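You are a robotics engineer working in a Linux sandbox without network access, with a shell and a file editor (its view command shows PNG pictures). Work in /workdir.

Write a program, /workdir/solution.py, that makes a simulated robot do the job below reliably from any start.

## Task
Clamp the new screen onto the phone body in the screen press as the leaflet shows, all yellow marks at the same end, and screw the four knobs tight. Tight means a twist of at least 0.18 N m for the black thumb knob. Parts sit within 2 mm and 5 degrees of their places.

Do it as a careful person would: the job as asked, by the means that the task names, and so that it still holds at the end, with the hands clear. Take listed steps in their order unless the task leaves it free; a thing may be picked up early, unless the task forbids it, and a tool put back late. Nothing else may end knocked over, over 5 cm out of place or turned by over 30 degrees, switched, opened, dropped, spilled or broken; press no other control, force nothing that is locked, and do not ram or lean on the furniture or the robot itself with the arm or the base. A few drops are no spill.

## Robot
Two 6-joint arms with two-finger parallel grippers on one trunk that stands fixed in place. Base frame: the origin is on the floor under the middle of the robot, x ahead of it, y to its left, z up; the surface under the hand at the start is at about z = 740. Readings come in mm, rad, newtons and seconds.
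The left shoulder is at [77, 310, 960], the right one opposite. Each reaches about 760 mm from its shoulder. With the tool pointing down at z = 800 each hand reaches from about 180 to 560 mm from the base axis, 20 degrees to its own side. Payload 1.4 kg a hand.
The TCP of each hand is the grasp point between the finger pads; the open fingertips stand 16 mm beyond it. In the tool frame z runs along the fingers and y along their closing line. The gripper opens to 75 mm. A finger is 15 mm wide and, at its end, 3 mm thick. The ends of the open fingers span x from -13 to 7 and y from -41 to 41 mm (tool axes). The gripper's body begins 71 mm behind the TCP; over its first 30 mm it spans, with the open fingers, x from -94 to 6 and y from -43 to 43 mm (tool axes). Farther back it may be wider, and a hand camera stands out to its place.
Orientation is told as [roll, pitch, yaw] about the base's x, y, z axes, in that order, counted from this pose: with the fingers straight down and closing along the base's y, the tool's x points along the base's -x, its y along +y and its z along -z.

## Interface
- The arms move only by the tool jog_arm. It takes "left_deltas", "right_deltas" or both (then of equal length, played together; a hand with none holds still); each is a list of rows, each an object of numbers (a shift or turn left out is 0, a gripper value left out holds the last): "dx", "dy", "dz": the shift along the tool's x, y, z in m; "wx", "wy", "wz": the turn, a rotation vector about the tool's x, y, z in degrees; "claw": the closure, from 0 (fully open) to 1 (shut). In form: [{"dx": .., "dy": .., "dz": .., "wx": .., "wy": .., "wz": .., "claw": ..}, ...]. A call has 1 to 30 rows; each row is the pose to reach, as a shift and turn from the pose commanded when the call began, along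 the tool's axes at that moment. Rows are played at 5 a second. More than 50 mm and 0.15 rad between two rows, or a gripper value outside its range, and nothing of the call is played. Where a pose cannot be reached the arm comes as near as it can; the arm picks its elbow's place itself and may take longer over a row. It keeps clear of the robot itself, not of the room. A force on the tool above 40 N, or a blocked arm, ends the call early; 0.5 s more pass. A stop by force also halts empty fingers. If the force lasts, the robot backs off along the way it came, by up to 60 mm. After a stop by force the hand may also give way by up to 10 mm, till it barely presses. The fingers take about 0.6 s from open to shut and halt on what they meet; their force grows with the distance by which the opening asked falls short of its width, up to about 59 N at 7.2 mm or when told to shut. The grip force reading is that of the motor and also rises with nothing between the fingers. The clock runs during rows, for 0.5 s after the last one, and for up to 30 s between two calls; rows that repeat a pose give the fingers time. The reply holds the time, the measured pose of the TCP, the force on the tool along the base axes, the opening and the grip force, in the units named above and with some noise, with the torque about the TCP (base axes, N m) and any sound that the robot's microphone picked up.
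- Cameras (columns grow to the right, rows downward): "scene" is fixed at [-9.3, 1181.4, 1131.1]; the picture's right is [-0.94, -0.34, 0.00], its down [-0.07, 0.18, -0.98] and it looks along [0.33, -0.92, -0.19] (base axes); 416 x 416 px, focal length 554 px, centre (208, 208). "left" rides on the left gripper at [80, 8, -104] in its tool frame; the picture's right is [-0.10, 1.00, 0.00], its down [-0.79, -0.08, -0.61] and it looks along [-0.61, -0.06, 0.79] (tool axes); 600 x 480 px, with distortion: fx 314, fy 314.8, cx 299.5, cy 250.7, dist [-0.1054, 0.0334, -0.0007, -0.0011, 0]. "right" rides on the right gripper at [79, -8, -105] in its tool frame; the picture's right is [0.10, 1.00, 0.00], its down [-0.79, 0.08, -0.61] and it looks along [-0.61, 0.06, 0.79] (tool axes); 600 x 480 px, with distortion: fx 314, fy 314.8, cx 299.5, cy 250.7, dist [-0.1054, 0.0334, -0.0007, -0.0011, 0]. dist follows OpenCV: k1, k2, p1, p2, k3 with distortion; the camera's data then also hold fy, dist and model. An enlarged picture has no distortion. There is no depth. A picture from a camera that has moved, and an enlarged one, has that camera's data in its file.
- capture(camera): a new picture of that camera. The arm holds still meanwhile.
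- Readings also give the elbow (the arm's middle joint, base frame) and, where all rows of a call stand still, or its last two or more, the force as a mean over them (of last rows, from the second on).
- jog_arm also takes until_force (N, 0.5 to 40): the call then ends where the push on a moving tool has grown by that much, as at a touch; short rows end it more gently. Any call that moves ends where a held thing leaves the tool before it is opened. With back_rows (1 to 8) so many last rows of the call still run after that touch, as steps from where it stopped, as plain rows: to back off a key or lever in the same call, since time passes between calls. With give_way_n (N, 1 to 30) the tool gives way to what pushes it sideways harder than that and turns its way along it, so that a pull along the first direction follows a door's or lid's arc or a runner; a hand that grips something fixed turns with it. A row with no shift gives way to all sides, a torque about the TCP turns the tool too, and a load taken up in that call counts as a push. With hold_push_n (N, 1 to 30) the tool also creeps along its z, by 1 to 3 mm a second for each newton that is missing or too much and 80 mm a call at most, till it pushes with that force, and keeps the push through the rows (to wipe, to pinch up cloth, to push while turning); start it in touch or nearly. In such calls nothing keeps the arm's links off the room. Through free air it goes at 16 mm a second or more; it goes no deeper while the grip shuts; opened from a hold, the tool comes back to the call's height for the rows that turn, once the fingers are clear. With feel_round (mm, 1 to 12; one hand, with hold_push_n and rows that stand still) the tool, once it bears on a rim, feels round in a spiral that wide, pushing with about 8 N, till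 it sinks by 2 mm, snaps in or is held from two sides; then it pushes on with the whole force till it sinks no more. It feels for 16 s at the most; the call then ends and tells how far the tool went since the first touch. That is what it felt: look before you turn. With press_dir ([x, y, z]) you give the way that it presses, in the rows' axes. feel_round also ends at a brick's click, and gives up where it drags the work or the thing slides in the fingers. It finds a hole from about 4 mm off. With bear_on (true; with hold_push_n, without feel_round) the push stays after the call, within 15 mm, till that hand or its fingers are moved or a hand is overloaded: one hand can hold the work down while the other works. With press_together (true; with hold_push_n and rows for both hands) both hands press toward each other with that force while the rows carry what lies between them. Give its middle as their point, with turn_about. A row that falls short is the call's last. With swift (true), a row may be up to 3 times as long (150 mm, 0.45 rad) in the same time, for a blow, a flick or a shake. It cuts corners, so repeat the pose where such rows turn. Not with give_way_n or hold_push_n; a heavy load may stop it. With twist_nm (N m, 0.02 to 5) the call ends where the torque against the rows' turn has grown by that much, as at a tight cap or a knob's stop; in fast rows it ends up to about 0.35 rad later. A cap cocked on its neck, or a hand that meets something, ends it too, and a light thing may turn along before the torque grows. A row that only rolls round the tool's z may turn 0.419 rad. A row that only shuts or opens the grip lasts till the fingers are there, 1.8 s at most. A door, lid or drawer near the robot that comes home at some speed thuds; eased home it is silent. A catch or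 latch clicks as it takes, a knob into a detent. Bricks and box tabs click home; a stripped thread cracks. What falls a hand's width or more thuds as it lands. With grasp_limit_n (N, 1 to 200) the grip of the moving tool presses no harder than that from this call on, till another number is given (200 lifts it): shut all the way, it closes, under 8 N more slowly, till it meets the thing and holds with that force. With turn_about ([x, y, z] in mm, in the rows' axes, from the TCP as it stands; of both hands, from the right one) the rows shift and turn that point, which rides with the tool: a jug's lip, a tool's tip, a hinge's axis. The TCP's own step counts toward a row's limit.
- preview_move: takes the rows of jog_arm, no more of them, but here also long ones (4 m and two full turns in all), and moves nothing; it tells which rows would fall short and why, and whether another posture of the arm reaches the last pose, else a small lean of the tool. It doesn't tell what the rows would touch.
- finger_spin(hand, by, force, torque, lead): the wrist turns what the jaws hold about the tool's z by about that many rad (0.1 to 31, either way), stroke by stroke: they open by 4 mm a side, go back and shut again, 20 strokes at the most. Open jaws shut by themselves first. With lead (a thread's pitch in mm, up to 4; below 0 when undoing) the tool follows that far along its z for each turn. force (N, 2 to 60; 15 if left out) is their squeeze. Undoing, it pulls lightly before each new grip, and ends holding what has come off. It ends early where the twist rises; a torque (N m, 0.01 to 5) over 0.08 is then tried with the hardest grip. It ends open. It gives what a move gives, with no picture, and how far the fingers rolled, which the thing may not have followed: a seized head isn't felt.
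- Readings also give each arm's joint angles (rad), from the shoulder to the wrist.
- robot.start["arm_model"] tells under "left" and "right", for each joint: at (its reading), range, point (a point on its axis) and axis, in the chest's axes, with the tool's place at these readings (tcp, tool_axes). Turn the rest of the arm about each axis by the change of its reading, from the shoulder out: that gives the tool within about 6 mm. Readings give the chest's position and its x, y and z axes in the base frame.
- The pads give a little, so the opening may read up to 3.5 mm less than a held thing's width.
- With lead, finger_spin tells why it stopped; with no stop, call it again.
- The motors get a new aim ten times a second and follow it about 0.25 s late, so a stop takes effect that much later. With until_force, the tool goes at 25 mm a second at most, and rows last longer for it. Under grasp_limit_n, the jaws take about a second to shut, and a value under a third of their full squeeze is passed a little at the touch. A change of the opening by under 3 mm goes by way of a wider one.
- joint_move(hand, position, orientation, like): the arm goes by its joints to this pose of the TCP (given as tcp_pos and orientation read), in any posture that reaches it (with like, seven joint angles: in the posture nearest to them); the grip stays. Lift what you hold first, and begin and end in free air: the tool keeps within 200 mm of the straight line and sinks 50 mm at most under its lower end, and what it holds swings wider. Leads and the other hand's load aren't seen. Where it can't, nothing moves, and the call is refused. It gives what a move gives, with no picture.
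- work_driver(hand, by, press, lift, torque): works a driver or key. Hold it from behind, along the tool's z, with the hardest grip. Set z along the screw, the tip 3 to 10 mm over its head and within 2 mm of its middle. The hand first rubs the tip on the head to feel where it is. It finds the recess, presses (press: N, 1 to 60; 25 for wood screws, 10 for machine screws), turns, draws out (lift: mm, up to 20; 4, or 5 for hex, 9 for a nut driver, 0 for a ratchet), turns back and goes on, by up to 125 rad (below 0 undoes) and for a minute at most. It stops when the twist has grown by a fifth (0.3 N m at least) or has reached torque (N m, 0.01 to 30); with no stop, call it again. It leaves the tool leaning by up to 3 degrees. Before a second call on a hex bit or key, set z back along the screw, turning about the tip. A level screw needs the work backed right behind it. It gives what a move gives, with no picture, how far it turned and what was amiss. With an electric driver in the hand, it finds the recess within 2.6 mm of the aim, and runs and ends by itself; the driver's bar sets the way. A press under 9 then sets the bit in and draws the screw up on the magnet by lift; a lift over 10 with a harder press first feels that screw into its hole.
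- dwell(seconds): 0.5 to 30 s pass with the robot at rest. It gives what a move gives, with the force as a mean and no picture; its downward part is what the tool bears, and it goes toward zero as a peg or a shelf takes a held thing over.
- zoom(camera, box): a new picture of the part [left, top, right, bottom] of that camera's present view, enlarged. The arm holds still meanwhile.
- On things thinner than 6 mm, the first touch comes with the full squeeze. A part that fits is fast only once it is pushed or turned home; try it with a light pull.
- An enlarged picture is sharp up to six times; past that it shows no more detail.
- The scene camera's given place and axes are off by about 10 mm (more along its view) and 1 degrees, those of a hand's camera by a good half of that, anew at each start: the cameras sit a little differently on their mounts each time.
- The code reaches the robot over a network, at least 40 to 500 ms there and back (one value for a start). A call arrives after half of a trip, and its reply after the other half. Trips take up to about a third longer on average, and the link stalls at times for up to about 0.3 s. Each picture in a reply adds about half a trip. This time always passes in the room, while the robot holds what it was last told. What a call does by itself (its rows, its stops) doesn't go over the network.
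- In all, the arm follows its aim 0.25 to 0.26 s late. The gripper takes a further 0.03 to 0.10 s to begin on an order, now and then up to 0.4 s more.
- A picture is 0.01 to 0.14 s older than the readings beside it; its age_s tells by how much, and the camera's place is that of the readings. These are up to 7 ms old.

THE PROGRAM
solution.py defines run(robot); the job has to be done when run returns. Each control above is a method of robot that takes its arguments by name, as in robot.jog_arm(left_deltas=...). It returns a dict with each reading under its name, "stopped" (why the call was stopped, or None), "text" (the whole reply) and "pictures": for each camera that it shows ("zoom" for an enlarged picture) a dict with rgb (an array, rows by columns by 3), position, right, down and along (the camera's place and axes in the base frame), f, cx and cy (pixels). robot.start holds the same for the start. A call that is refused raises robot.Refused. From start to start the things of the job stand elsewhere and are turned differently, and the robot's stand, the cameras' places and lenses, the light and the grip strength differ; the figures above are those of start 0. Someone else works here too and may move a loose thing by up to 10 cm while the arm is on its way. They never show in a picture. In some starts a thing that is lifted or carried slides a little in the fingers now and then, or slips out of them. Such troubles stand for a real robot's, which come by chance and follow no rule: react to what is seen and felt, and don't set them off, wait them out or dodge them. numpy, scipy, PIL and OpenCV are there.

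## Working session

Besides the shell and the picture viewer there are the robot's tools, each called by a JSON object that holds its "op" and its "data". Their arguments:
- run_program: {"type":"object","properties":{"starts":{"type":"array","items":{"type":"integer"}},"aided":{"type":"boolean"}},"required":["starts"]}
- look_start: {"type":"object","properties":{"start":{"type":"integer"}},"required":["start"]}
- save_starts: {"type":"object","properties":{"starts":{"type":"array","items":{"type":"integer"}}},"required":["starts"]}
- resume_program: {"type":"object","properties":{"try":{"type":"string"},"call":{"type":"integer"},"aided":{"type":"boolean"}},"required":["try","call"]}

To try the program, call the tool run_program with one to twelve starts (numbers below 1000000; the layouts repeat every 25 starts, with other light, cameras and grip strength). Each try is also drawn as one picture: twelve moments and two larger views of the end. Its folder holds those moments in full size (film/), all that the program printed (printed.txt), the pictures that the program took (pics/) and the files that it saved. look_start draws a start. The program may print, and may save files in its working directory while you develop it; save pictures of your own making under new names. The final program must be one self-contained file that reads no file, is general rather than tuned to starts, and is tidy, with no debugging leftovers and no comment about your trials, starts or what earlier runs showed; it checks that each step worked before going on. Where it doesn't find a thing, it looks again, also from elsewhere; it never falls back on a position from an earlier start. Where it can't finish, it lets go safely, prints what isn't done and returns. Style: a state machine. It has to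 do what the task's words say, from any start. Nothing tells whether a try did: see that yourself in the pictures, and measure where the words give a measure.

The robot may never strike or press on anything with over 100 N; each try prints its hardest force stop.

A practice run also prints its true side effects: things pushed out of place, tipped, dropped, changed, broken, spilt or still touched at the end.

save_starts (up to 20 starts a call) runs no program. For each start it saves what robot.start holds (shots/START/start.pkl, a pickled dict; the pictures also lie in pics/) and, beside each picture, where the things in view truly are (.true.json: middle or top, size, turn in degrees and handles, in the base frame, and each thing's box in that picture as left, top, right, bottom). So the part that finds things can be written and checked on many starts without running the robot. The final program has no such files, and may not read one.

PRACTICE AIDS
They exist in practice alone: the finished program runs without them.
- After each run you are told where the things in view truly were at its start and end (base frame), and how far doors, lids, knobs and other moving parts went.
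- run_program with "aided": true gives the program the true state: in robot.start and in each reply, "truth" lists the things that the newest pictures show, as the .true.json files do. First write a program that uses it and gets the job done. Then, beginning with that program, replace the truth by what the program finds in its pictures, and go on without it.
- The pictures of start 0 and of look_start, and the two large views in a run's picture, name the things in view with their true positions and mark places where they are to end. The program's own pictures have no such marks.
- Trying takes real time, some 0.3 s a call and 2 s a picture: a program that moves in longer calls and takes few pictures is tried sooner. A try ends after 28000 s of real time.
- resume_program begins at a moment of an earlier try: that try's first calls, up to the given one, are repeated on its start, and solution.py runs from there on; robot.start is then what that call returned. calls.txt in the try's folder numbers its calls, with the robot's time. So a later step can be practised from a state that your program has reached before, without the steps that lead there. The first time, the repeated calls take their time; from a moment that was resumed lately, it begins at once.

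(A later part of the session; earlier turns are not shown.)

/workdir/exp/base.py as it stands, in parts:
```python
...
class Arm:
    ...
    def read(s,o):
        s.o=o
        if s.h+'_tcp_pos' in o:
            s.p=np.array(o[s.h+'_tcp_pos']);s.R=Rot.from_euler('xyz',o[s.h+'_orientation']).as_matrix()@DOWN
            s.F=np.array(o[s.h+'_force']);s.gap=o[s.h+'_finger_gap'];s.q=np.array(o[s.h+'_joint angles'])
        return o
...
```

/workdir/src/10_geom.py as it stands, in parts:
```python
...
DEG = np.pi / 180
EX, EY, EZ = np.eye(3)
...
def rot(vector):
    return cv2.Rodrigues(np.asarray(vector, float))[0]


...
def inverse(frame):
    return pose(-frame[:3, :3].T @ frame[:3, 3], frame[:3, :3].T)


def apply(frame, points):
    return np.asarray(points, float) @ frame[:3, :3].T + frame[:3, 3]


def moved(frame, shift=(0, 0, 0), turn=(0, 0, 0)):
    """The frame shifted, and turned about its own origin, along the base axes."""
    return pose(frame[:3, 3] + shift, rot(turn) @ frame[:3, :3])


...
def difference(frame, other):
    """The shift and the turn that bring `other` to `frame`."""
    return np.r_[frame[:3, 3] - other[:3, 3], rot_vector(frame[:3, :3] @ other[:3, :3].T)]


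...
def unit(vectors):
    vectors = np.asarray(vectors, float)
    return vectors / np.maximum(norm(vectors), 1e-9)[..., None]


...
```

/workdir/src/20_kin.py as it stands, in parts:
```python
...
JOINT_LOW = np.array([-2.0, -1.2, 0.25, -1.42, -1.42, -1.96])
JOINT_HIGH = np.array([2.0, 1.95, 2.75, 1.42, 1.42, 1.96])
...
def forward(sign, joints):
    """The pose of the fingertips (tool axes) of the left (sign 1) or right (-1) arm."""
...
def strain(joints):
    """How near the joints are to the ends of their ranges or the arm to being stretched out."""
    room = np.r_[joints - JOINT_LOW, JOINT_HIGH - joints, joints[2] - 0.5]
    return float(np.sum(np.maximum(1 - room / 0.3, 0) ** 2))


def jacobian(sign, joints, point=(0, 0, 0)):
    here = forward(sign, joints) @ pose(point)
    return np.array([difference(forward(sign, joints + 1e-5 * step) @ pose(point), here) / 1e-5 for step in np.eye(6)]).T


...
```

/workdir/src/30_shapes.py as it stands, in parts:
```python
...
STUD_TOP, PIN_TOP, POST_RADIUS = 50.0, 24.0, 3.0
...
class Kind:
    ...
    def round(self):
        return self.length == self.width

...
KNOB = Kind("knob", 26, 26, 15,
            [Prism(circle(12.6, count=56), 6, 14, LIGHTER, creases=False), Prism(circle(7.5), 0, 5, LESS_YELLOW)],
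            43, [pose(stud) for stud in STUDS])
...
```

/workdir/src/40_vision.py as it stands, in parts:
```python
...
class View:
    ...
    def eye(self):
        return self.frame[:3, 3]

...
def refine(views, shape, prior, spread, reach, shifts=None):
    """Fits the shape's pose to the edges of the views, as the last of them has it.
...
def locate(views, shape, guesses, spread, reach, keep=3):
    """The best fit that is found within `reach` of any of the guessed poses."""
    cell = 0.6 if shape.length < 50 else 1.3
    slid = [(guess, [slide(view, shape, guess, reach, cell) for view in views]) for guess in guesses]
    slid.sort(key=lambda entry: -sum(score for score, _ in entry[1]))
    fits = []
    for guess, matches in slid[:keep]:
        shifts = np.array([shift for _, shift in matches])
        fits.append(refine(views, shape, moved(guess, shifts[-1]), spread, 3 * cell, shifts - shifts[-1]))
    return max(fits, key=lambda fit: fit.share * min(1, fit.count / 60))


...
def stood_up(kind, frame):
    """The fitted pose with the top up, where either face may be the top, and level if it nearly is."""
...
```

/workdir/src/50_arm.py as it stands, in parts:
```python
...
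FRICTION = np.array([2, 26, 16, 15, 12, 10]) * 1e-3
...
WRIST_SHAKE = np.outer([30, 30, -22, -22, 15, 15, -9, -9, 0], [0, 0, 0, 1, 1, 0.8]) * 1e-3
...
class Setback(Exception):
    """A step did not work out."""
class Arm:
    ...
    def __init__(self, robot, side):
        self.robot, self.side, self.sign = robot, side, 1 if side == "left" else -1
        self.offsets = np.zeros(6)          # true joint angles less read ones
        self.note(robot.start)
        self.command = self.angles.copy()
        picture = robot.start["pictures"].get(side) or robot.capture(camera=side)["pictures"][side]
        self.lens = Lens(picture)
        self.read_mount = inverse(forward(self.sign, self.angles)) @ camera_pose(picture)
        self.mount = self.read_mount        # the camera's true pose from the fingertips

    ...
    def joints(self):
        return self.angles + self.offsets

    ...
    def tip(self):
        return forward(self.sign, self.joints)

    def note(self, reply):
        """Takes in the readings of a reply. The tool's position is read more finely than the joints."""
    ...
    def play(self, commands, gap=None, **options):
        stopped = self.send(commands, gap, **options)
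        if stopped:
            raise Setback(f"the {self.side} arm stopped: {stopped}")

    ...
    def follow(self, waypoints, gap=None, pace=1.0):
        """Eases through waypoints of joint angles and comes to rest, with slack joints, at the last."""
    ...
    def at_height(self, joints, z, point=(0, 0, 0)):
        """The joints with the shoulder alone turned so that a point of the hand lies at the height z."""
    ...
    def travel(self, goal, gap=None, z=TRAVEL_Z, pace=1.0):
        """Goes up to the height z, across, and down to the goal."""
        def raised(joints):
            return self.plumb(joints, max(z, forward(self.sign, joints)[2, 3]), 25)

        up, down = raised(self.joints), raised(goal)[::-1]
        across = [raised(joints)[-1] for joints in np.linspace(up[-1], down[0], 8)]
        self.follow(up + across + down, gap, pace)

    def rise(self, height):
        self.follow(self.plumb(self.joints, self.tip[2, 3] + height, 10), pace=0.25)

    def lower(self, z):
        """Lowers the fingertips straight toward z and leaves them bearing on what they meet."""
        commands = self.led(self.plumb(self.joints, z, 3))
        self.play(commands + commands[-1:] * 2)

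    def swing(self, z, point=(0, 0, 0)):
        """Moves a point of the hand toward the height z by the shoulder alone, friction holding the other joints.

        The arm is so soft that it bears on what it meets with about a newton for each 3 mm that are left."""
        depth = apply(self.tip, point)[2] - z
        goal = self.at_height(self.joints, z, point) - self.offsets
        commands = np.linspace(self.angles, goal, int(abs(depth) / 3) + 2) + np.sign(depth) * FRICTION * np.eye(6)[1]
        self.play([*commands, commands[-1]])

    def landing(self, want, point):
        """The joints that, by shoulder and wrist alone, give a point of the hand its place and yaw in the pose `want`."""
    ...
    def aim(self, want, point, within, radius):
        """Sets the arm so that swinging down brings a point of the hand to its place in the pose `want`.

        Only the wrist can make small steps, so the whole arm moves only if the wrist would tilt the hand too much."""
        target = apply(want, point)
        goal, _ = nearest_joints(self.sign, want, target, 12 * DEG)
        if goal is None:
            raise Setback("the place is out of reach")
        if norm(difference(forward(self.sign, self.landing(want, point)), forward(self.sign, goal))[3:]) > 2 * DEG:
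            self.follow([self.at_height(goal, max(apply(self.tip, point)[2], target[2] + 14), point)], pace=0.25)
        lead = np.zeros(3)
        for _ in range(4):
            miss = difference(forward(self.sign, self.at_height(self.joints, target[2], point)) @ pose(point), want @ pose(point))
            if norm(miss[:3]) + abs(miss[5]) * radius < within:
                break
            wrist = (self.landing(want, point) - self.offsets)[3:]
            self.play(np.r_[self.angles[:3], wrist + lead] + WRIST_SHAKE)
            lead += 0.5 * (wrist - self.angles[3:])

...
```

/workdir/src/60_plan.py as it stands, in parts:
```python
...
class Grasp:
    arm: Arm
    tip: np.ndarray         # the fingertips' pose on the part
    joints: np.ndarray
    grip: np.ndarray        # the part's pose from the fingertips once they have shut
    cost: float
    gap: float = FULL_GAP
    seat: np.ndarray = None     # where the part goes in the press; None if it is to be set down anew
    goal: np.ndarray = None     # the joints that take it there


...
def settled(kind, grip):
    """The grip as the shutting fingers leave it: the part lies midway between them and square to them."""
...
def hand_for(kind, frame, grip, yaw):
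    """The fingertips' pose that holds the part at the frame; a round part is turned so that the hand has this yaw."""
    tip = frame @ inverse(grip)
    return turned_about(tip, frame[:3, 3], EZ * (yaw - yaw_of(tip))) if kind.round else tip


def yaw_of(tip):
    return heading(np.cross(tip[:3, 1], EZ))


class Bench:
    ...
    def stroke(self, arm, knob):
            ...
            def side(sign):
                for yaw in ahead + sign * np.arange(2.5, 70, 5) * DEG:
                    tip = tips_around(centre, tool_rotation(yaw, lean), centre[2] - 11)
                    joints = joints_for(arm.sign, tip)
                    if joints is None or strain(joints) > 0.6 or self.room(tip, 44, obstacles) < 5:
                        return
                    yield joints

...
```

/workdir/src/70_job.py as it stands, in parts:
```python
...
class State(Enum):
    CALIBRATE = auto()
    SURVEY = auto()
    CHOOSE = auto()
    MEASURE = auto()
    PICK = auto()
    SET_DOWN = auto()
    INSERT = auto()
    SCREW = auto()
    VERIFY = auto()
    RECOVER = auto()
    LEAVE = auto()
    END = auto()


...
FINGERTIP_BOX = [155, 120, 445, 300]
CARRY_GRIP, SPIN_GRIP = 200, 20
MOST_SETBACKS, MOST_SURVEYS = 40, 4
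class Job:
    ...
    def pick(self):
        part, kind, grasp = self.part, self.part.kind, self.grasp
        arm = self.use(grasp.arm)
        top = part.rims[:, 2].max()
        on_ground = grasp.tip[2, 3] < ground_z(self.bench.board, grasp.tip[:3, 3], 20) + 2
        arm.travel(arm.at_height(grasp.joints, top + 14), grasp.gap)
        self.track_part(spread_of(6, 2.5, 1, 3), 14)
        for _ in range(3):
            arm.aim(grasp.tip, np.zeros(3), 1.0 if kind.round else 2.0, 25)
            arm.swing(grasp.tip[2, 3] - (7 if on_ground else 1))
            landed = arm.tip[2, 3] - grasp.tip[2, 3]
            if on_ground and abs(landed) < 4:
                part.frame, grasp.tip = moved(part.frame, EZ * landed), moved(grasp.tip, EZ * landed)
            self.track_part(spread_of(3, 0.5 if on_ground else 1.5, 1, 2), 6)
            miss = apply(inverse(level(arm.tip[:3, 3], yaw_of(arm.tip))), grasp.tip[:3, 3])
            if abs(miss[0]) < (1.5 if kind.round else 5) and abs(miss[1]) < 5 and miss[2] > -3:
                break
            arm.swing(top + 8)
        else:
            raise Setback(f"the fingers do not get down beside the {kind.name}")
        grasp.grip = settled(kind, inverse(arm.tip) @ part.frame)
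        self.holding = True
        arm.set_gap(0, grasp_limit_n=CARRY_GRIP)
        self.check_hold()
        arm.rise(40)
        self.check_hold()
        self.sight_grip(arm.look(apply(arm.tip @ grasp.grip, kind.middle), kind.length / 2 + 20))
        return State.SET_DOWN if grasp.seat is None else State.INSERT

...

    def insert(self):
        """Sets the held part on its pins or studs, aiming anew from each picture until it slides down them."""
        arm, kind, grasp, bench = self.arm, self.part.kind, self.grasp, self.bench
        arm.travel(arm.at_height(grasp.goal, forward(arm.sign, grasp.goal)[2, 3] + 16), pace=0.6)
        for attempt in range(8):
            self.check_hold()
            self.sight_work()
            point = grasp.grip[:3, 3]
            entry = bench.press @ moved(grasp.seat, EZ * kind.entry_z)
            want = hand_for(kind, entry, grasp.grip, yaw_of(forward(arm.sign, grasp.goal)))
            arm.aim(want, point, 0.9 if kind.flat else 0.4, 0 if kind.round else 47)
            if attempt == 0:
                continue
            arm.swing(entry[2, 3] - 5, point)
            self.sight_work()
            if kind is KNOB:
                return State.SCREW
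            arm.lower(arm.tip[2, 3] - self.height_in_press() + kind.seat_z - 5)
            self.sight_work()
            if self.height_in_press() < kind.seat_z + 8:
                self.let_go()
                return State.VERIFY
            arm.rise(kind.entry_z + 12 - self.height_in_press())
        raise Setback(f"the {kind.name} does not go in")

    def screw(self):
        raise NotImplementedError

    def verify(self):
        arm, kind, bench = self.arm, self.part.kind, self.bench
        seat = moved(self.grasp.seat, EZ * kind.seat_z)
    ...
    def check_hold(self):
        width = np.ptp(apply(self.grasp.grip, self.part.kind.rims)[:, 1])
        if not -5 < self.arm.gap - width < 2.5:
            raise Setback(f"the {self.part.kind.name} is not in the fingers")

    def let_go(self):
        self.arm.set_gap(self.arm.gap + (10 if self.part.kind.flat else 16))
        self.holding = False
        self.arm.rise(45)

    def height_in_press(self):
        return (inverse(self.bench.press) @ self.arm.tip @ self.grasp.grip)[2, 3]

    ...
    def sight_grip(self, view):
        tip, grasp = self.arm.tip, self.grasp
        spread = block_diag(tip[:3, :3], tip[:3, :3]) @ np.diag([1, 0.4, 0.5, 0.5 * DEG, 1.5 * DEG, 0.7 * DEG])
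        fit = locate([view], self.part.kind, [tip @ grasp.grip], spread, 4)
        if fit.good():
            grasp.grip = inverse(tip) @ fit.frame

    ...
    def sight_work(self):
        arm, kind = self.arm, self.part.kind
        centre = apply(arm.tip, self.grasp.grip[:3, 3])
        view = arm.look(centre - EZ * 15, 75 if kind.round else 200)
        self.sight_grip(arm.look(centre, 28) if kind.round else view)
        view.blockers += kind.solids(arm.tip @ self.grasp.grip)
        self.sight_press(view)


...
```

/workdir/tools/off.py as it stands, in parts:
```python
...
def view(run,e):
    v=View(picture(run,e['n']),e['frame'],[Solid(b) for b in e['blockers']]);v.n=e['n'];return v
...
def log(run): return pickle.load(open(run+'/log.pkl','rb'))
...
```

{"op": "run_program", "data": {"starts": [0,1,3,4], "aided": true}}

```text
start 0: the program ran to its end; ended at 228 s after 88 calls; force stops 0; side effects: none; picture: runs/014_start0/film.png
truly, at the start (base frame, mm): red silicone pad middle [600.0, 230.0, 757.0], turned -90.0 degrees; purple phone body middle [600.0, 328.0, 758.0], turned -90.0 degrees; new black screen middle [600.0, -30.0, 756.0], turned -90.0 degrees; padded press plate middle [600.0, -128.0, 760.0], turned -90.0 degrees; blue clamp bar middle [493.0, 280.0, 753.0], turned -90.0 degrees; blue clamp bar middle [296.0, 83.0, 745.0], turned -54.0 degrees; white nylon collar middle [301.0, -11.0, 744.0], turned -95.0 degrees; white nylon collar middle [407.0, 119.0, 752.0], turned -56.0 degrees; white nylon collar middle [348.0, -232.0, 744.0], turned -14.0 degrees; white nylon collar middle [528.0, -207.0, 752.0], turned 16.0 degrees; black thumb knob middle [413.0, -25.0, 755.0], turned -57.0 degrees; black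 thumb knob middle [344.0, -107.0, 747.0], turned 2.0 degrees; black thumb knob middle [404.0, -147.0, 755.0], turned -119.0 degrees; black thumb knob middle [417.0, -302.0, 747.0], turned -112.0 degrees; screen press base middle [538.0, 100.0, 779.0], turned -90.0 degrees; beige work board middle [538.0, 100.0, 747.0], turned -90.0 degrees
truly, at the end (base frame, mm): red silicone pad middle [600.0, 230.0, 757.0], turned -90.0 degrees; purple phone body middle [600.0, 328.0, 758.0], turned -90.0 degrees; new black screen middle [600.0, -30.0, 756.0], turned -90.0 degrees; padded press plate middle [600.0, -128.0, 760.0], turned -90.0 degrees; blue clamp bar middle [493.0, 280.0, 753.0], turned -90.0 degrees; blue clamp bar middle [296.0, 83.0, 745.0], turned -54.0 degrees; white nylon collar middle [301.0, -11.0, 744.0], turned -95.0 degrees; white nylon collar middle [407.0, 119.0, 752.0], turned -56.0 degrees; white nylon collar middle [348.0, -232.0, 744.0], turned -14.0 degrees; black thumb knob middle [413.0, -25.0, 755.0], turned -57.0 degrees; black thumb knob middle [344.0, -107.0, 747.0], turned 2.0 degrees; black thumb knob middle [404.0, -147.0, 755.0], turned -119.0 degrees; black thumb knob middle [417.0, -302.0, 747.0], turned -112.0 degrees; screen press base middle [538.0, 100.0, 779.0], turned -90.0 degrees; beige work board middle [538.0, 100.0, 747.0], turned -90.0 degrees; screen press leaflet middle [814.0, 72.0, 873.0], turned -90.0 degrees
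calls 88 sim 227 wall 201 cpu 2

start 1: the program ran to its end; ended at 217 s after 88 calls; force stops 0; side effects: none; picture: runs/014_start1/film.png
truly, at the start (base frame, mm): red silicone pad middle [600.0, 230.0, 757.0], turned -90.0 degrees; purple phone body middle [600.0, 328.0, 758.0], turned -90.0 degrees; new black screen middle [600.0, -30.0, 756.0], turned -90.0 degrees; padded press plate middle [600.0, -128.0, 760.0], turned -90.0 degrees; blue clamp bar middle [253.0, 208.0, 745.0], turned -142.0 degrees; blue clamp bar middle [435.0, 340.0, 753.0], turned 95.0 degrees; white nylon collar middle [502.0, 226.0, 752.0], turned -162.0 degrees; white nylon collar middle [499.0, -122.0, 752.0], turned -143.0 degrees; white nylon collar middle [654.0, -243.0, 744.0], turned -30.0 degrees; white nylon collar middle [543.0, -193.0, 752.0], turned 169.0 degrees; black thumb knob middle [373.0, 67.0, 747.0], turned 101.0 degrees; black thumb knob middle [360.0, 18.0, 747.0], turned -62.0 degrees; black thumb knob middle [332.0, -72.0, 747.0], turned 150.0 degrees; black thumb knob middle [355.0, -169.0, 747.0], turned 66.0 degrees; screen press base middle [538.0, 100.0, 779.0], turned -90.0 degrees; beige work board middle [538.0, 100.0, 747.0], turned -90.0 degrees
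truly, at the end (base frame, mm): red silicone pad middle [600.0, 230.0, 757.0], turned -90.0 degrees; purple phone body middle [600.0, 328.0, 758.0], turned -90.0 degrees; new black screen middle [600.0, -30.0, 756.0], turned -90.0 degrees; padded press plate middle [600.0, -128.0, 760.0], turned -90.0 degrees; blue clamp bar middle [253.0, 208.0, 745.0], turned -142.0 degrees; blue clamp bar middle [435.0, 340.0, 753.0], turned 95.0 degrees; white nylon collar middle [502.0, 226.0, 752.0], turned -162.0 degrees; white nylon collar middle [499.0, -122.0, 752.0], turned -143.0 degrees; white nylon collar middle [654.0, -243.0, 744.0], turned -30.0 degrees; white nylon collar middle [543.0, -193.0, 752.0], turned 169.0 degrees; black thumb knob middle [373.0, 67.0, 747.0], turned 101.0 degrees; black thumb knob middle [360.0, 18.0, 747.0], turned -62.0 degrees; black thumb knob middle [332.0, -72.0, 747.0], turned 150.0 degrees; black thumb knob middle [355.0, -169.0, 747.0], turned 66.0 degrees; screen press base middle [538.0, 100.0, 779.0], turned -90.0 degrees; beige work board middle [538.0, 100.0, 747.0], turned -90.0 degrees
calls 88 sim 217 wall 192 cpu 2

start 3: the program ran to its end; ended at 220 s after 88 calls; force stops 0; side effects: none; picture: runs/014_start3/film.png
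truly, at the start (base frame, mm): red silicone pad middle [600.0, 230.0, 757.0], turned -90.0 degrees; purple phone body middle [600.0, 328.0, 758.0], turned -90.0 degrees; new black screen middle [600.0, -30.0, 756.0], turned -90.0 degrees; padded press plate middle [600.0, -128.0, 760.0], turned -90.0 degrees; blue clamp bar middle [576.0, 393.0, 753.0], turned 5.0 degrees; blue clamp bar middle [419.0, 358.0, 753.0], turned 94.0 degrees; white nylon collar middle [418.0, 139.0, 752.0], turned 1.0 degrees; white nylon collar middle [408.0, 66.0, 752.0], turned -13.0 degrees; white nylon collar middle [671.0, 147.0, 752.0], turned 87.0 degrees; white nylon collar middle [543.0, -218.0, 752.0], turned 42.0 degrees; black thumb knob middle [459.0, -19.0, 755.0], turned 100.0 degrees; black thumb knob middle [336.0, -9.0, 747.0], turned -132.0 degrees; black thumb knob middle [394.0, -80.0, 749.0], turned -89.0 degrees; black thumb knob middle [429.0, -254.0, 747.0], turned -75.0 degrees; screen press base middle [538.0, 100.0, 779.0], turned -90.0 degrees; beige work board middle [538.0, 100.0, 747.0], turned -90.0 degrees
truly, at the end (base frame, mm): red silicone pad middle [600.0, 230.0, 757.0], turned -90.0 degrees; purple phone body middle [600.0, 328.0, 758.0], turned -90.0 degrees; new black screen middle [600.0, -30.0, 756.0], turned -90.0 degrees; padded press plate middle [600.0, -128.0, 760.0], turned -90.0 degrees; blue clamp bar middle [576.0, 393.0, 753.0], turned 5.0 degrees; blue clamp bar middle [419.0, 358.0, 753.0], turned 94.0 degrees; white nylon collar middle [418.0, 139.0, 752.0], turned 1.0 degrees; white nylon collar middle [408.0, 66.0, 752.0], turned -13.0 degrees; white nylon collar middle [671.0, 147.0, 752.0], turned 87.0 degrees; white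 nylon collar middle [543.0, -218.0, 752.0], turned 42.0 degrees; black thumb knob middle [459.0, -19.0, 755.0], turned 100.0 degrees; black thumb knob middle [336.0, -9.0, 747.0], turned -132.0 degrees; black thumb knob middle [394.0, -80.0, 749.0], turned -89.0 degrees; black thumb knob middle [429.0, -254.0, 747.0], turned -75.0 degrees; screen press base middle [538.0, 100.0, 779.0], turned -90.0 degrees; beige work board middle [538.0, 100.0, 747.0], turned -90.0 degrees
calls 88 sim 220 wall 198 cpu 2

start 4: the program ran to its end; ended at 242 s after 88 calls; force stops 0; side effects: none; picture: runs/014_start4/film.png
truly, at the start (base frame, mm): red silicone pad middle [600.0, 230.0, 757.0], turned -90.0 degrees; purple phone body middle [600.0, 328.0, 758.0], turned -90.0 degrees; new black screen middle [600.0, -30.0, 756.0], turned -90.0 degrees; padded press plate middle [600.0, -128.0, 760.0], turned -90.0 degrees; blue clamp bar middle [315.0, 65.0, 745.0], turned -59.0 degrees; blue clamp bar middle [299.0, 342.0, 745.0], turned 46.0 degrees; white nylon collar middle [323.0, -232.0, 744.0], turned -82.0 degrees; white nylon collar middle [525.0, -286.0, 744.0], turned 117.0 degrees; white nylon collar middle [340.0, -107.0, 744.0], turned -38.0 degrees; white nylon collar middle [494.0, -238.0, 744.0], turned 84.0 degrees; black thumb knob middle [414.0, 36.0, 755.0], turned 76.0 degrees; black thumb knob middle [485.0, -64.0, 755.0], turned -62.0 degrees; black thumb knob middle [424.0, -113.0, 755.0], turned 104.0 degrees; black thumb knob middle [456.0, -168.0, 755.0], turned -40.0 degrees
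truly, at the end (base frame, mm): red silicone pad middle [600.0, 230.0, 757.0], turned -90.0 degrees; purple phone body middle [600.0, 328.0, 758.0], turned -90.0 degrees; new black screen middle [600.0, -30.0, 756.0], turned -90.0 degrees; padded press plate middle [600.0, -128.0, 760.0], turned -90.0 degrees; blue clamp bar middle [315.0, 65.0, 745.0], turned -59.0 degrees; blue clamp bar middle [299.0, 342.0, 745.0], turned 46.0 degrees; white nylon collar middle [323.0, -232.0, 744.0], turned -82.0 degrees; white nylon collar middle [340.0, -107.0, 744.0], turned -38.0 degrees; black thumb knob middle [414.0, 36.0, 755.0], turned 76.0 degrees; black thumb knob middle [485.0, -64.0, 755.0], turned -62.0 degrees; black thumb knob middle [424.0, -113.0, 755.0], turned 104.0 degrees; black thumb knob middle [456.0, -168.0, 755.0], turned -40.0 degrees; screen press base middle [538.0, 100.0, 779.0], turned -90.0 degrees; beige work board middle [538.0, 100.0, 747.0], turned -90.0 degrees; screen press leaflet middle [814.0, 109.0, 873.0], turned -89.0 degrees
calls 88 sim 242 wall 211 cpu 2
```

```bash
cd /workdir && cat > /tmp/id.py <<'E'
exec(open('tools/off.py').read())
for run in sorted(glob.glob('runs/%s_*'%sys.argv[1])):
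    es=[e for e in log(run) if e['kind']=='id']
    if not es: continue
    e=es[0];print(run,e['j0'])
    for tag in dict.fromkeys(r[0] for r in e['R']):
        D=np.array([r[3]-r[2] for r in e['R'] if r[0]==tag])*1000
        J=jacobian(1,e['j0'])[:3];X=D@J.T/1000;X-=np.outer(X[:,2]/J[2,1],J[:,1]);X=X@rot(EZ*e['j0'][0])
        print('  %5s'%tag,D.mean(0).round().astype(int),D.std(0).round(1).tolist(),'land',X.mean(0)[:2].round(1),X.std(0)[:2].round(1))
E
python3 /tmp/id.py 014
```

```text
runs/014_start0 [-0.29  1.01  0.82  0.97 -0.   -0.  ]
     w1 [-1  0 -1  2  0  0] [0.8, 2.0, 5.1, 3.2, 1.5, 1.8] land [-0.2 -0.3] [0.8 0.5]
   hold [-1  0 -2  1  0  0] [0.5, 1.6, 4.3, 1.6, 0.6, 0.2] land [ 0.3 -0.2] [0.5 0.2]
     w2 [0 0 1 2 0 1] [0.7, 2.0, 7.1, 5.4, 0.8, 1.1] land [-0.7 -0.2] [0.7 0.4]
   keep [0 0 0 0 0 0] [0.1, 0.3, 0.8, 0.9, 0.1, 0.0] land [ 0.1 -0. ] [0.1 0.1]
    w3+ [-1  1  1 -2  0 -3] [0.7, 1.2, 3.8, 3.0, 1.5, 1.8] land [ 0.4 -0.4] [1.4 0.4]
    w3- [ 0  1 -2  3  1  3] [0.9, 0.9, 2.9, 4.4, 1.3, 1.0] land [-0.5  0.2] [0.7 0.4]
    dn1 [ 0  5  6 -4  0  0] [0.7, 3.9, 3.7, 1.9, 0.5, 0.8] land [-0.1  0. ] [0.4 0.4]
    up1 [ 0 11 -7  5  0  0] [0.3, 3.1, 3.1, 2.0, 0.4, 0.2] land [0.1 0.2] [0.5 0.2]
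     w4 [ 0  1 -2  4  1  3] [0.8, 2.7, 7.2, 3.9, 1.1, 1.1] land [-0.6  0.3] [0.7 0.3]
    dn2 [ 0  6  7 -4  0  0] [0.5, 4.9, 4.0, 2.1, 0.7, 0.9] land [-0.5 -0.2] [0.7 0.2]
    up2 [ 0 13 -5  4  1  0] [0.4, 3.3, 5.9, 1.6, 0.9, 0.4] land [-0.1 -0.1] [0.8 0.1]
    all [-1 21  4  3  2  4] [0.9, 7.0, 12.5, 4.5, 2.1, 1.5] land [-1.5  0.1] [1.4 0.5]
runs/014_start1 [-0.29  0.81  1.24  0.61  0.   -0.  ]
     w1 [ 0  1  0  2 -1  2] [1.6, 0.6, 0.5, 3.1, 1.7, 1.4] land [-0.4 -0.3] [0.7 0.8]
   hold [-1  0  0  0  1  0] [0.6, 0.1, 0.0, 0.1, 0.8, 0.2] land [-0.  -0.1] [0.  0.3]
     w2 [-1  0  1  0  1 -1] [0.5, 0.5, 1.3, 1.5, 1.9, 1.0] land [-0.2 -0.2] [0.4 0.3]
   keep [0 0 0 0 0 0] [0.0, 0.1, 0.1, 0.0, 0.0, 0.0] land [-0. -0.] [0. 0.]
    w3+ [ 0  0  0 -3 -3 -3] [0.8, 0.4, 0.2, 3.9, 1.1, 1.0] land [ 0.7 -0.8] [0.9 0.6]
    w3- [1 0 0 7 0 3] [0.6, 0.4, 0.4, 3.5, 1.6, 1.3] land [-1.5  0.4] [0.8 0.4]
    dn1 [0 2 0 0 0 0] [0.7, 1.9, 0.4, 0.4, 0.6, 0.6] land [-0. -0.] [0.1 0.3]
    up1 [-1  5 -1  1  1  0] [0.8, 3.1, 0.7, 0.6, 0.7, 0.3] land [ 0.  -0.2] [0.1 0.3]
     w4 [0 1 0 4 1 3] [1.1, 0.5, 0.7, 3.6, 1.4, 3.4] land [-0.9  0.3] [0.9 0.5]
    dn2 [ 0  2  1 -1  0  0] [0.8, 4.5, 0.6, 0.7, 0.6, 0.5] land [0.  0.1] [0.1 0.4]
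    up2 [-1  7 -1  1  1  0] [0.5, 3.2, 0.3, 0.6, 0.7, 0.4] land [ 0.  -0.2] [0.1 0.2]
    all [ 0 20 -2  3  2  4] [1.3, 5.3, 6.0, 3.8, 3.4, 2.7] land [-0.4  0.6] [0.8 1. ]
runs/014_start3 [-0.45  0.93  1.02  0.67 -0.   -0.  ]
     w1 [0 1 0 1 0 0] [1.0, 0.8, 1.3, 2.0, 1.4, 1.4] land [-0.4  0.2] [0.4 0.4]
   hold [0 0 0 0 0 0] [0.3, 0.4, 1.0, 0.7, 0.4, 0.2] land [-0.   0.1] [0.  0.2]
     w2 [0 0 1 0 1 1] [0.8, 0.3, 1.0, 2.9, 1.2, 1.4] land [-0.  0.] [0.6 0.4]
   keep [0 0 0 0 0 0] [0.2, 0.2, 0.2, 0.1, 0.4, 0.1] land [-0. -0.] [0.1 0. ]
    w3+ [ 0  0  1 -9 -2  1] [0.3, 0.9, 1.4, 2.8, 1.6, 1.3] land [ 1.8 -0.3] [0.6 0.2]
    w3- [0 0 1 2 1 2] [0.4, 0.8, 1.6, 2.7, 2.0, 2.1] land [-0.5  0.5] [0.5 0.5]
    dn1 [ 0  0 -1  1  1  0] [0.6, 2.6, 0.8, 0.6, 0.3, 0.6] land [-0.2 -0.1] [0.2 0.3]
    up1 [ 0  5  2 -2  0  0] [0.4, 2.3, 1.5, 1.0, 0.4, 0.3] land [0.2 0.1] [0.1 0.2]
     w4 [0 1 0 0 0 2] [0.6, 0.5, 0.9, 2.3, 1.4, 1.7] land [-0.1  0.1] [0.5 0.4]
    dn2 [0 0 1 1 0 1] [0.4, 4.4, 1.5, 0.7, 0.6, 0.4] land [-0.4 -0. ] [0.2 0.2]
    up2 [ 0  8  1 -1  0  0] [0.7, 1.9, 0.8, 0.6, 0.5, 0.6] land [ 0.1 -0.2] [0.1 0.3]
    all [ 0 23  4  1  3  4] [1.7, 3.3, 3.1, 3.8, 3.0, 1.9] land [-1.   0.7] [1. 1.]
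runs/014_start4 [-0.33  0.72  1.35  0.76  0.   -0.  ]
     w1 [ 1  1  0 -1  0  2] [0.7, 0.7, 0.7, 1.8, 1.6, 2.3] land [0.3 0.4] [0.5 0.4]
   hold [1 0 0 0 0 0] [0.5, 0.1, 0.2, 0.1, 0.2, 0.6] land [-0.   0.3] [0.  0.2]
     w2 [0 0 0 0 0 2] [0.5, 0.4, 0.6, 2.7, 1.4, 1.2] land [0.1 0.1] [0.5 0.2]
   keep [0 0 0 0 0 0] [0.0, 0.1, 0.1, 0.2, 0.0, 0.0] land [0. 0.] [0. 0.]
    w3+ [ 0  0  0 -2 -2 -4] [0.9, 0.3, 0.4, 3.8, 1.4, 1.6] land [ 0.4 -0.7] [1.  0.4]
    w3- [0 0 0 0 2 3] [1.0, 0.4, 0.4, 3.4, 1.3, 1.5] land [-0.1  0.7] [0.8 0.4]
    dn1 [ 0  3  1 -1  1  0] [0.5, 3.3, 0.7, 0.6, 0.6, 0.5] land [-0.1  0.2] [0.1 0.2]
    up1 [ 0  6 -1  1  0  0] [0.8, 2.9, 0.6, 0.7, 0.5, 0.3] land [ 0. -0.] [0.1 0.4]
     w4 [0 2 0 2 0 2] [0.7, 0.5, 0.7, 2.4, 1.5, 1.2] land [-0.6  0.4] [0.6 0.5]
    dn2 [ 0  2  1 -1  0  0] [0.7, 2.2, 0.6, 0.4, 0.6, 0.4] land [-0.1  0.1] [0.2 0.3]
    up2 [-1  7 -1  1  1  0] [0.4, 1.0, 0.5, 0.5, 0.5, 0.2] land [-0.  -0.1] [0.1 0.2]
    all [ 1 20  0  1  4  3] [1.3, 2.2, 3.2, 3.7, 2.5, 2.7] land [-0.2  1.3] [0.8 0.8]
```

```bash
cd /workdir
python3 - <<'E'
s=open('src/20_kin.py').read()
s=s.replace('''    room = np.r_[joints - JOINT_LOW, JOINT_HIGH - joints, joints[2] - 0.5]
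    return float(np.sum(np.maximum(1 - room / 0.3, 0) ** 2))''','''    room = np.r_[joints - JOINT_LOW, JOINT_HIGH - joints]
    return float(np.sum(np.maximum(1 - room / 0.3, 0) ** 2) + 4 * max(1.1 - joints[2], 0) ** 2)''')
open('src/20_kin.py','w').write(s)
s=open('src/60_plan.py').read()
s=s.replace("strain(joints) > 0.6 or","strain(joints) > 0.8 or").replace("np.arange(2.5, 70, 5) * DEG","np.arange(3.5, 70, 7) * DEG")
s=s.replace("    seat: np.ndarray = None ","    taken: np.ndarray = None    # the grip as it was last known for sure\n    seat: np.ndarray = None ")
open('src/60_plan.py','w').write(s)
s=open('src/50_arm.py').read()
s=s.replace('''        goal = self.at_height(self.joints, z, point) - self.offsets
        commands = np.linspace(self.angles, goal, int(abs(depth) / 3) + 2) + np.sign(depth) * FRICTION * np.eye(6)[1]
        self.play([*commands, commands[-1]])
''','''        goal = self.at_height(self.joints, z, point) - self.offsets
        commands = np.tile(self.command, (int(abs(depth) / 3) + 2, 1))
        commands[:, 1] = np.linspace(self.angles[1], goal[1], len(commands)) + (1 if depth > 0 else -1.25) * FRICTION[1]
        self.play([*commands, commands[-1]])
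''')
s=s.replace('''        lead = np.zeros(3)
        for _ in range(4):
            miss = difference(forward''','''        for shakes in range(10):
            miss = difference(forward''')
s=s.replace("abs(miss[5]) * radius < within:","abs(miss[5]) * radius < within * (1 + shakes / 8):")
s=s.replace('''            self.play(np.r_[self.angles[:3], wrist + lead] + WRIST_SHAKE)
            lead += 0.5 * (wrist - self.angles[3:])''','''            self.play(np.r_[self.command[0], self.angles[1], self.command[2], wrist + self.sag] + WRIST_SHAKE)
            self.sag += 0.35 * (wrist - self.angles[3:])''')
s=s.replace('''        self.note(robot.start)
''','''        self.sag = np.zeros(3)              # how far the load keeps the wrist joints from their command
        self.note(robot.start)
''')
s=s.replace('''        self.follow(up + across + down, gap, pace)
''','''        self.follow(up + across + down, gap, pace)
        self.sag = np.zeros(3)
''')
open('src/50_arm.py','w').write(s)
s=open('src/70_job.py').read()
a=s.index('    def insert(self)'); b=s.index('    def screw(self)')
s=s[:a]+'''    def insert(self):
        """Sets the held part on its pins or studs, aiming anew from each touch until it slides down them."""
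        arm, kind = self.arm, self.part.kind
        self.hover()
        for offset in SEARCH:
            self.touch_down(offset)
            if self.height_in_press() > kind.entry_z - 2:
                self.lift_off()
                continue
            arm.lower(arm.tip[2, 3] - self.height_in_press() + kind.seat_z - 5)
            self.sight_work()
            if self.height_in_press() < kind.seat_z + 8:
                self.let_go()
                return State.VERIFY
            arm.rise(kind.entry_z + 14 - self.height_in_press())
            self.sight_work()
        raise Setback(f"the {kind.name} does not go in")

    def start_knob(self):
        """A knob sinks only 2 mm onto its stud, so a first touch beside the hole finds the stud's top."""
        self.hover()
        top = self.touch_down((0, 3))
        self.lift_off()
        for offset in SEARCH:
            if self.touch_down(offset) < top - 1.1:
                return State.SCREW
            self.lift_off()
        raise Setback("the knob does not find its thread")

'''+s[b:]
s=s.replace('''    def height_in_press(self):''','''    def hover(self):
        arm, goal = self.arm, self.grasp.goal
        arm.travel(arm.at_height(goal, forward(arm.sign, goal)[2, 3] + 18), pace=0.6)
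        self.sight_work()
        self.aim_at_seat((0, 0), 2.5)
        self.sight_work()

    def aim_at_seat(self, offset, within):
        """Aims the held part at its entry, or beside it by an offset ahead of and across the hand."""
        arm, kind, grasp = self.arm, self.part.kind, self.grasp
        yaw = yaw_of(forward(arm.sign, grasp.goal))
        entry = moved(self.bench.press @ moved(grasp.seat, EZ * kind.entry_z), rot(EZ * yaw)[:, :2] @ offset)
        arm.aim(hand_for(kind, entry, grasp.grip, yaw), grasp.grip[:3, 3], within, 0 if kind.round else 47)

    def touch_down(self, offset):
        """Swings the held part down on its entry. Gives the height at which it comes to rest."""
        arm, kind, point = self.arm, self.part.kind, self.grasp.taken[:3, 3]
        self.aim_at_seat(offset, 0.4 if kind is KNOB else 0.7)
        arm.swing(arm.tip[2, 3] - self.height_in_press() + kind.entry_z - 6)
        self.sight_work()
        return apply(arm.tip, point)[2]

    def lift_off(self):
        """The part rests on top of its pins or studs, which tells how far it is from the camera."""
        arm, grasp, kind = self.arm, self.grasp, self.part.kind
        too_high = self.height_in_press() - STUD_TOP
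        if not kind.flat and abs(too_high) < 3:
            sight = unit(grasp.grip[:3, 3] - arm.mount[:3, 3])
            grasp.grip = grasp.taken = moved(grasp.grip, -sight * too_high / (arm.tip[2, :3] @ sight))
        arm.swing(arm.tip[2, 3] + 9)

    def height_in_press(self):''')
s=s.replace("    INSERT = auto()\n","    INSERT = auto()\n    START_KNOB = auto()\n")
s=s.replace("        return State.SET_DOWN if grasp.seat is None else State.INSERT","        if grasp.seat is None:\n            return State.SET_DOWN\n        return State.START_KNOB if kind is KNOB else State.INSERT")
s=s.replace("grasp.grip = settled(kind, inverse(arm.tip) @ part.frame)","grasp.grip = grasp.taken = settled(kind, inverse(arm.tip) @ stood_up(kind, part.frame))")
s=s.replace('''np.diag([1, 0.4, 0.5, 0.5 * DEG, 1.5 * DEG, 0.7 * DEG])
        fit = locate([view], self.part.kind, [tip @ grasp.grip], spread, 4)''','''np.diag([1, 0.4, 1, 0.3 * DEG, 0.3 * DEG, 0.5 * DEG])
        sight = unit(apply(tip, grasp.taken[:3, 3]) - view.eye)
        spread[:3] -= 0.95 * np.outer(sight, sight) @ spread[:3]
        fit = locate([view], self.part.kind, [tip @ grasp.taken], spread, 4)''')
s=s.replace('''        arm, kind = self.arm, self.part.kind
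        centre = apply(arm.tip''','''        arm, kind = self.arm, self.part.kind
        self.check_hold()
        centre = apply(arm.tip''')
s=s.replace("CARRY_GRIP, SPIN","SEARCH = [(0, 0), (0, 0), (1, 0), (-1, 0), (0, 0), (2, 0), (-2, 0), (0.5, 1), (-0.5, -1), (0.5, -1), (-0.5, 1)]\nCARRY_GRIP, SPIN")
open('src/70_job.py','w').write(s)
s=open('src/40_vision.py').read()
s=s.replace('''        fits.append(refine(views, shape, moved(guess, shifts[-1]), spread, 3 * cell, shifts - shifts[-1]))''','''        fits.append(refine(views, shape, guess, spread, 3 * cell, shifts))''')
open('src/40_vision.py','w').write(s)
E
grep -B12 SETBACK runs/012_start3/out.txt | cut -c1-150; grep -B14 SETBACK runs/012_start4/out.txt | cut -c1-150;  grep -B5 SETBACK runs/012_start1/out.txt | cut -c1-250
```

```text
[127 254] PICK clamp bar [429.9 351.9 752.4]
[127 254]   grasp left yaw 93 lean -24 gap 46 cost 4.6 seat [33.  0.]
[129 259]     fit track_part clamp bar 0.98 114 at [429.2 350.7 748. ] tilt 0 d [-0.7 -1.2  0.6  0.2  0.2  0.1]
[131 265]     swing tip [431.2 334.5 752.8] lag [-6. 51.  3. -5. 19.  0.] F [-4.1 -0.5  8.1] gap 45.8
[132 265]     fit track_part clamp bar 0.92 107 at [428.6 348.8 747.6] tilt 0 d [-0.6 -1.9 -0.4 -0.4  0.2 -0.4]
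[133 267]     swing tip [438.3 337.2 764.8] lag [ -4. -29.   2.  -1.   1.  -4.] F [ 0.3  1.  -1.5] gap 46.0
[134 269]     swing tip [431.5 333.7 753.2] lag [ -9.  49.   8. -11.  25.  -1.] F [-3.1  0.4  8.7] gap 45.8
[135 269]     fit track_part clamp bar 0.90 90 at [428.5 349.1 747.4] tilt 1 d [-0.2  0.3 -0.2  0.2  0.3  0.1]
[136 272]     swing tip [438.5 336.5 765.6] lag [ -2. -25.   0.  -0.   0.  -4.] F [ 0.9  1.6 -1.7] gap 46.0
[137 274]     swing tip [431.8 332.2 753.6] lag [-7. 54.  2. -3. 25.  1.] F [-4.4  0.3  8.2] gap 45.8
[138 274]     fit track_part clamp bar 0.89 87 at [428.4 349.  747.3] tilt 1 d [-0.  -0.1 -0.1  0.3  0.2  0. ]
[139 276]     swing tip [438.9 335.3 765.6] lag [ -3. -26.   1.   1.   0.  -4.] F [ 0.9  1.5 -2.1] gap 46.0
[139 276] SETBACK PICK the fingers do not get down beside the clamp bar
[93 225] MEASURE collar [384.2 -21.6 742.7]
[98 238]     fit measure collar 1.00 166 at [382.4 -23.4 744.1] tilt 1 d [-1.8 -1.8  5.5 -0.5  0.2  4.3]
[98 238] PICK collar [382.4 -23.3 748.1]
[98 238]   grasp left yaw -45 lean 18 gap 42 cost -0.5 seat [33. 47.]
[100 244]     fit track_part collar 1.00 83 at [383.6 -23.4 743.7] tilt 1 d [ 1.2 -0.1 -0.4 -0.8 -0.   0.4]
[103 253]     swing tip [386.2 -27.7 747.8] lag [ 1. 59.  3. -3.  1. -0.] F [-3.7  3.5  9.4] gap 42.0
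[104 253]     fit track_part collar 1.00 83 at [381.8 -23.4 742.3] tilt 1 d [-1.8 -0.  -1.4  0.1  0.4  0.2]
[105 256]     swing tip [390.1 -29.9 757.8] lag [ -1. -31.   0.  -1.  -3.   1.] F [ 1.6 -1.4 -2.1] gap 42.0
[107 262]     swing tip [384.2 -27.  747.1] lag [ 1. 61.  2. -0.  0. -0.] F [-3.4  2.4  8.3] gap 42.0
[108 262]     fit track_part collar 0.99 82 at [382.1 -23.5 742. ] tilt 1 d [ 0.3 -0.  -0.3 -0.  -0.1  0.1]
[109 265]     swing tip [388.1 -29.8 757.5] lag [ -0. -32.   1.  -2.  -2.   2.] F [ 1.4 -1.5 -1.6] gap 42.0
[110 268]     swing tip [384.2 -26.8 746.8] lag [  2.  58.  10. -10.  -1.   1.] F [-6.   4.7 10. ] gap 42.0
[111 268]     fit track_part collar 1.00 83 at [382.1 -23.6 741.8] tilt 1 d [ 0.1 -0.1 -0.2  0.  -0.1  0.1]
[112 271]     swing tip [388.  -29.9 757.6] lag [  0. -31.  -0.  -1.  -1.   1.] F [ 1.2 -1.9 -1.9] gap 42.0
[112 271] SETBACK PICK the fingers do not get down beside the collar
[243 473] PICK clamp bar [247.6 203.4 743.3]
[243 473]   grasp left yaw 37 lean 6 gap 46 cost 1.3 seat [-33.   0.]
[245 479]     fit track_part clamp bar 0.96 129 at [247.4 204.4 739.3] tilt 1 d [-0.1  1.   1.  -0.1  0.6  0.2]
[247 483]    TEXT ["left hand out of reach, approached as far as the arm can: row 7 (row 7: the arm would meet the robot's body; short by 6.0 mm and 0.017 rad)"]
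[248 484]     swing tip [251.1 202.4 745. ] lag [-1.  1. -0. -0.  0. -0.] F [0.4 0.1 0.1] gap 46.1
[248 484] SETBACK PICK the left arm stopped: out of reach
```

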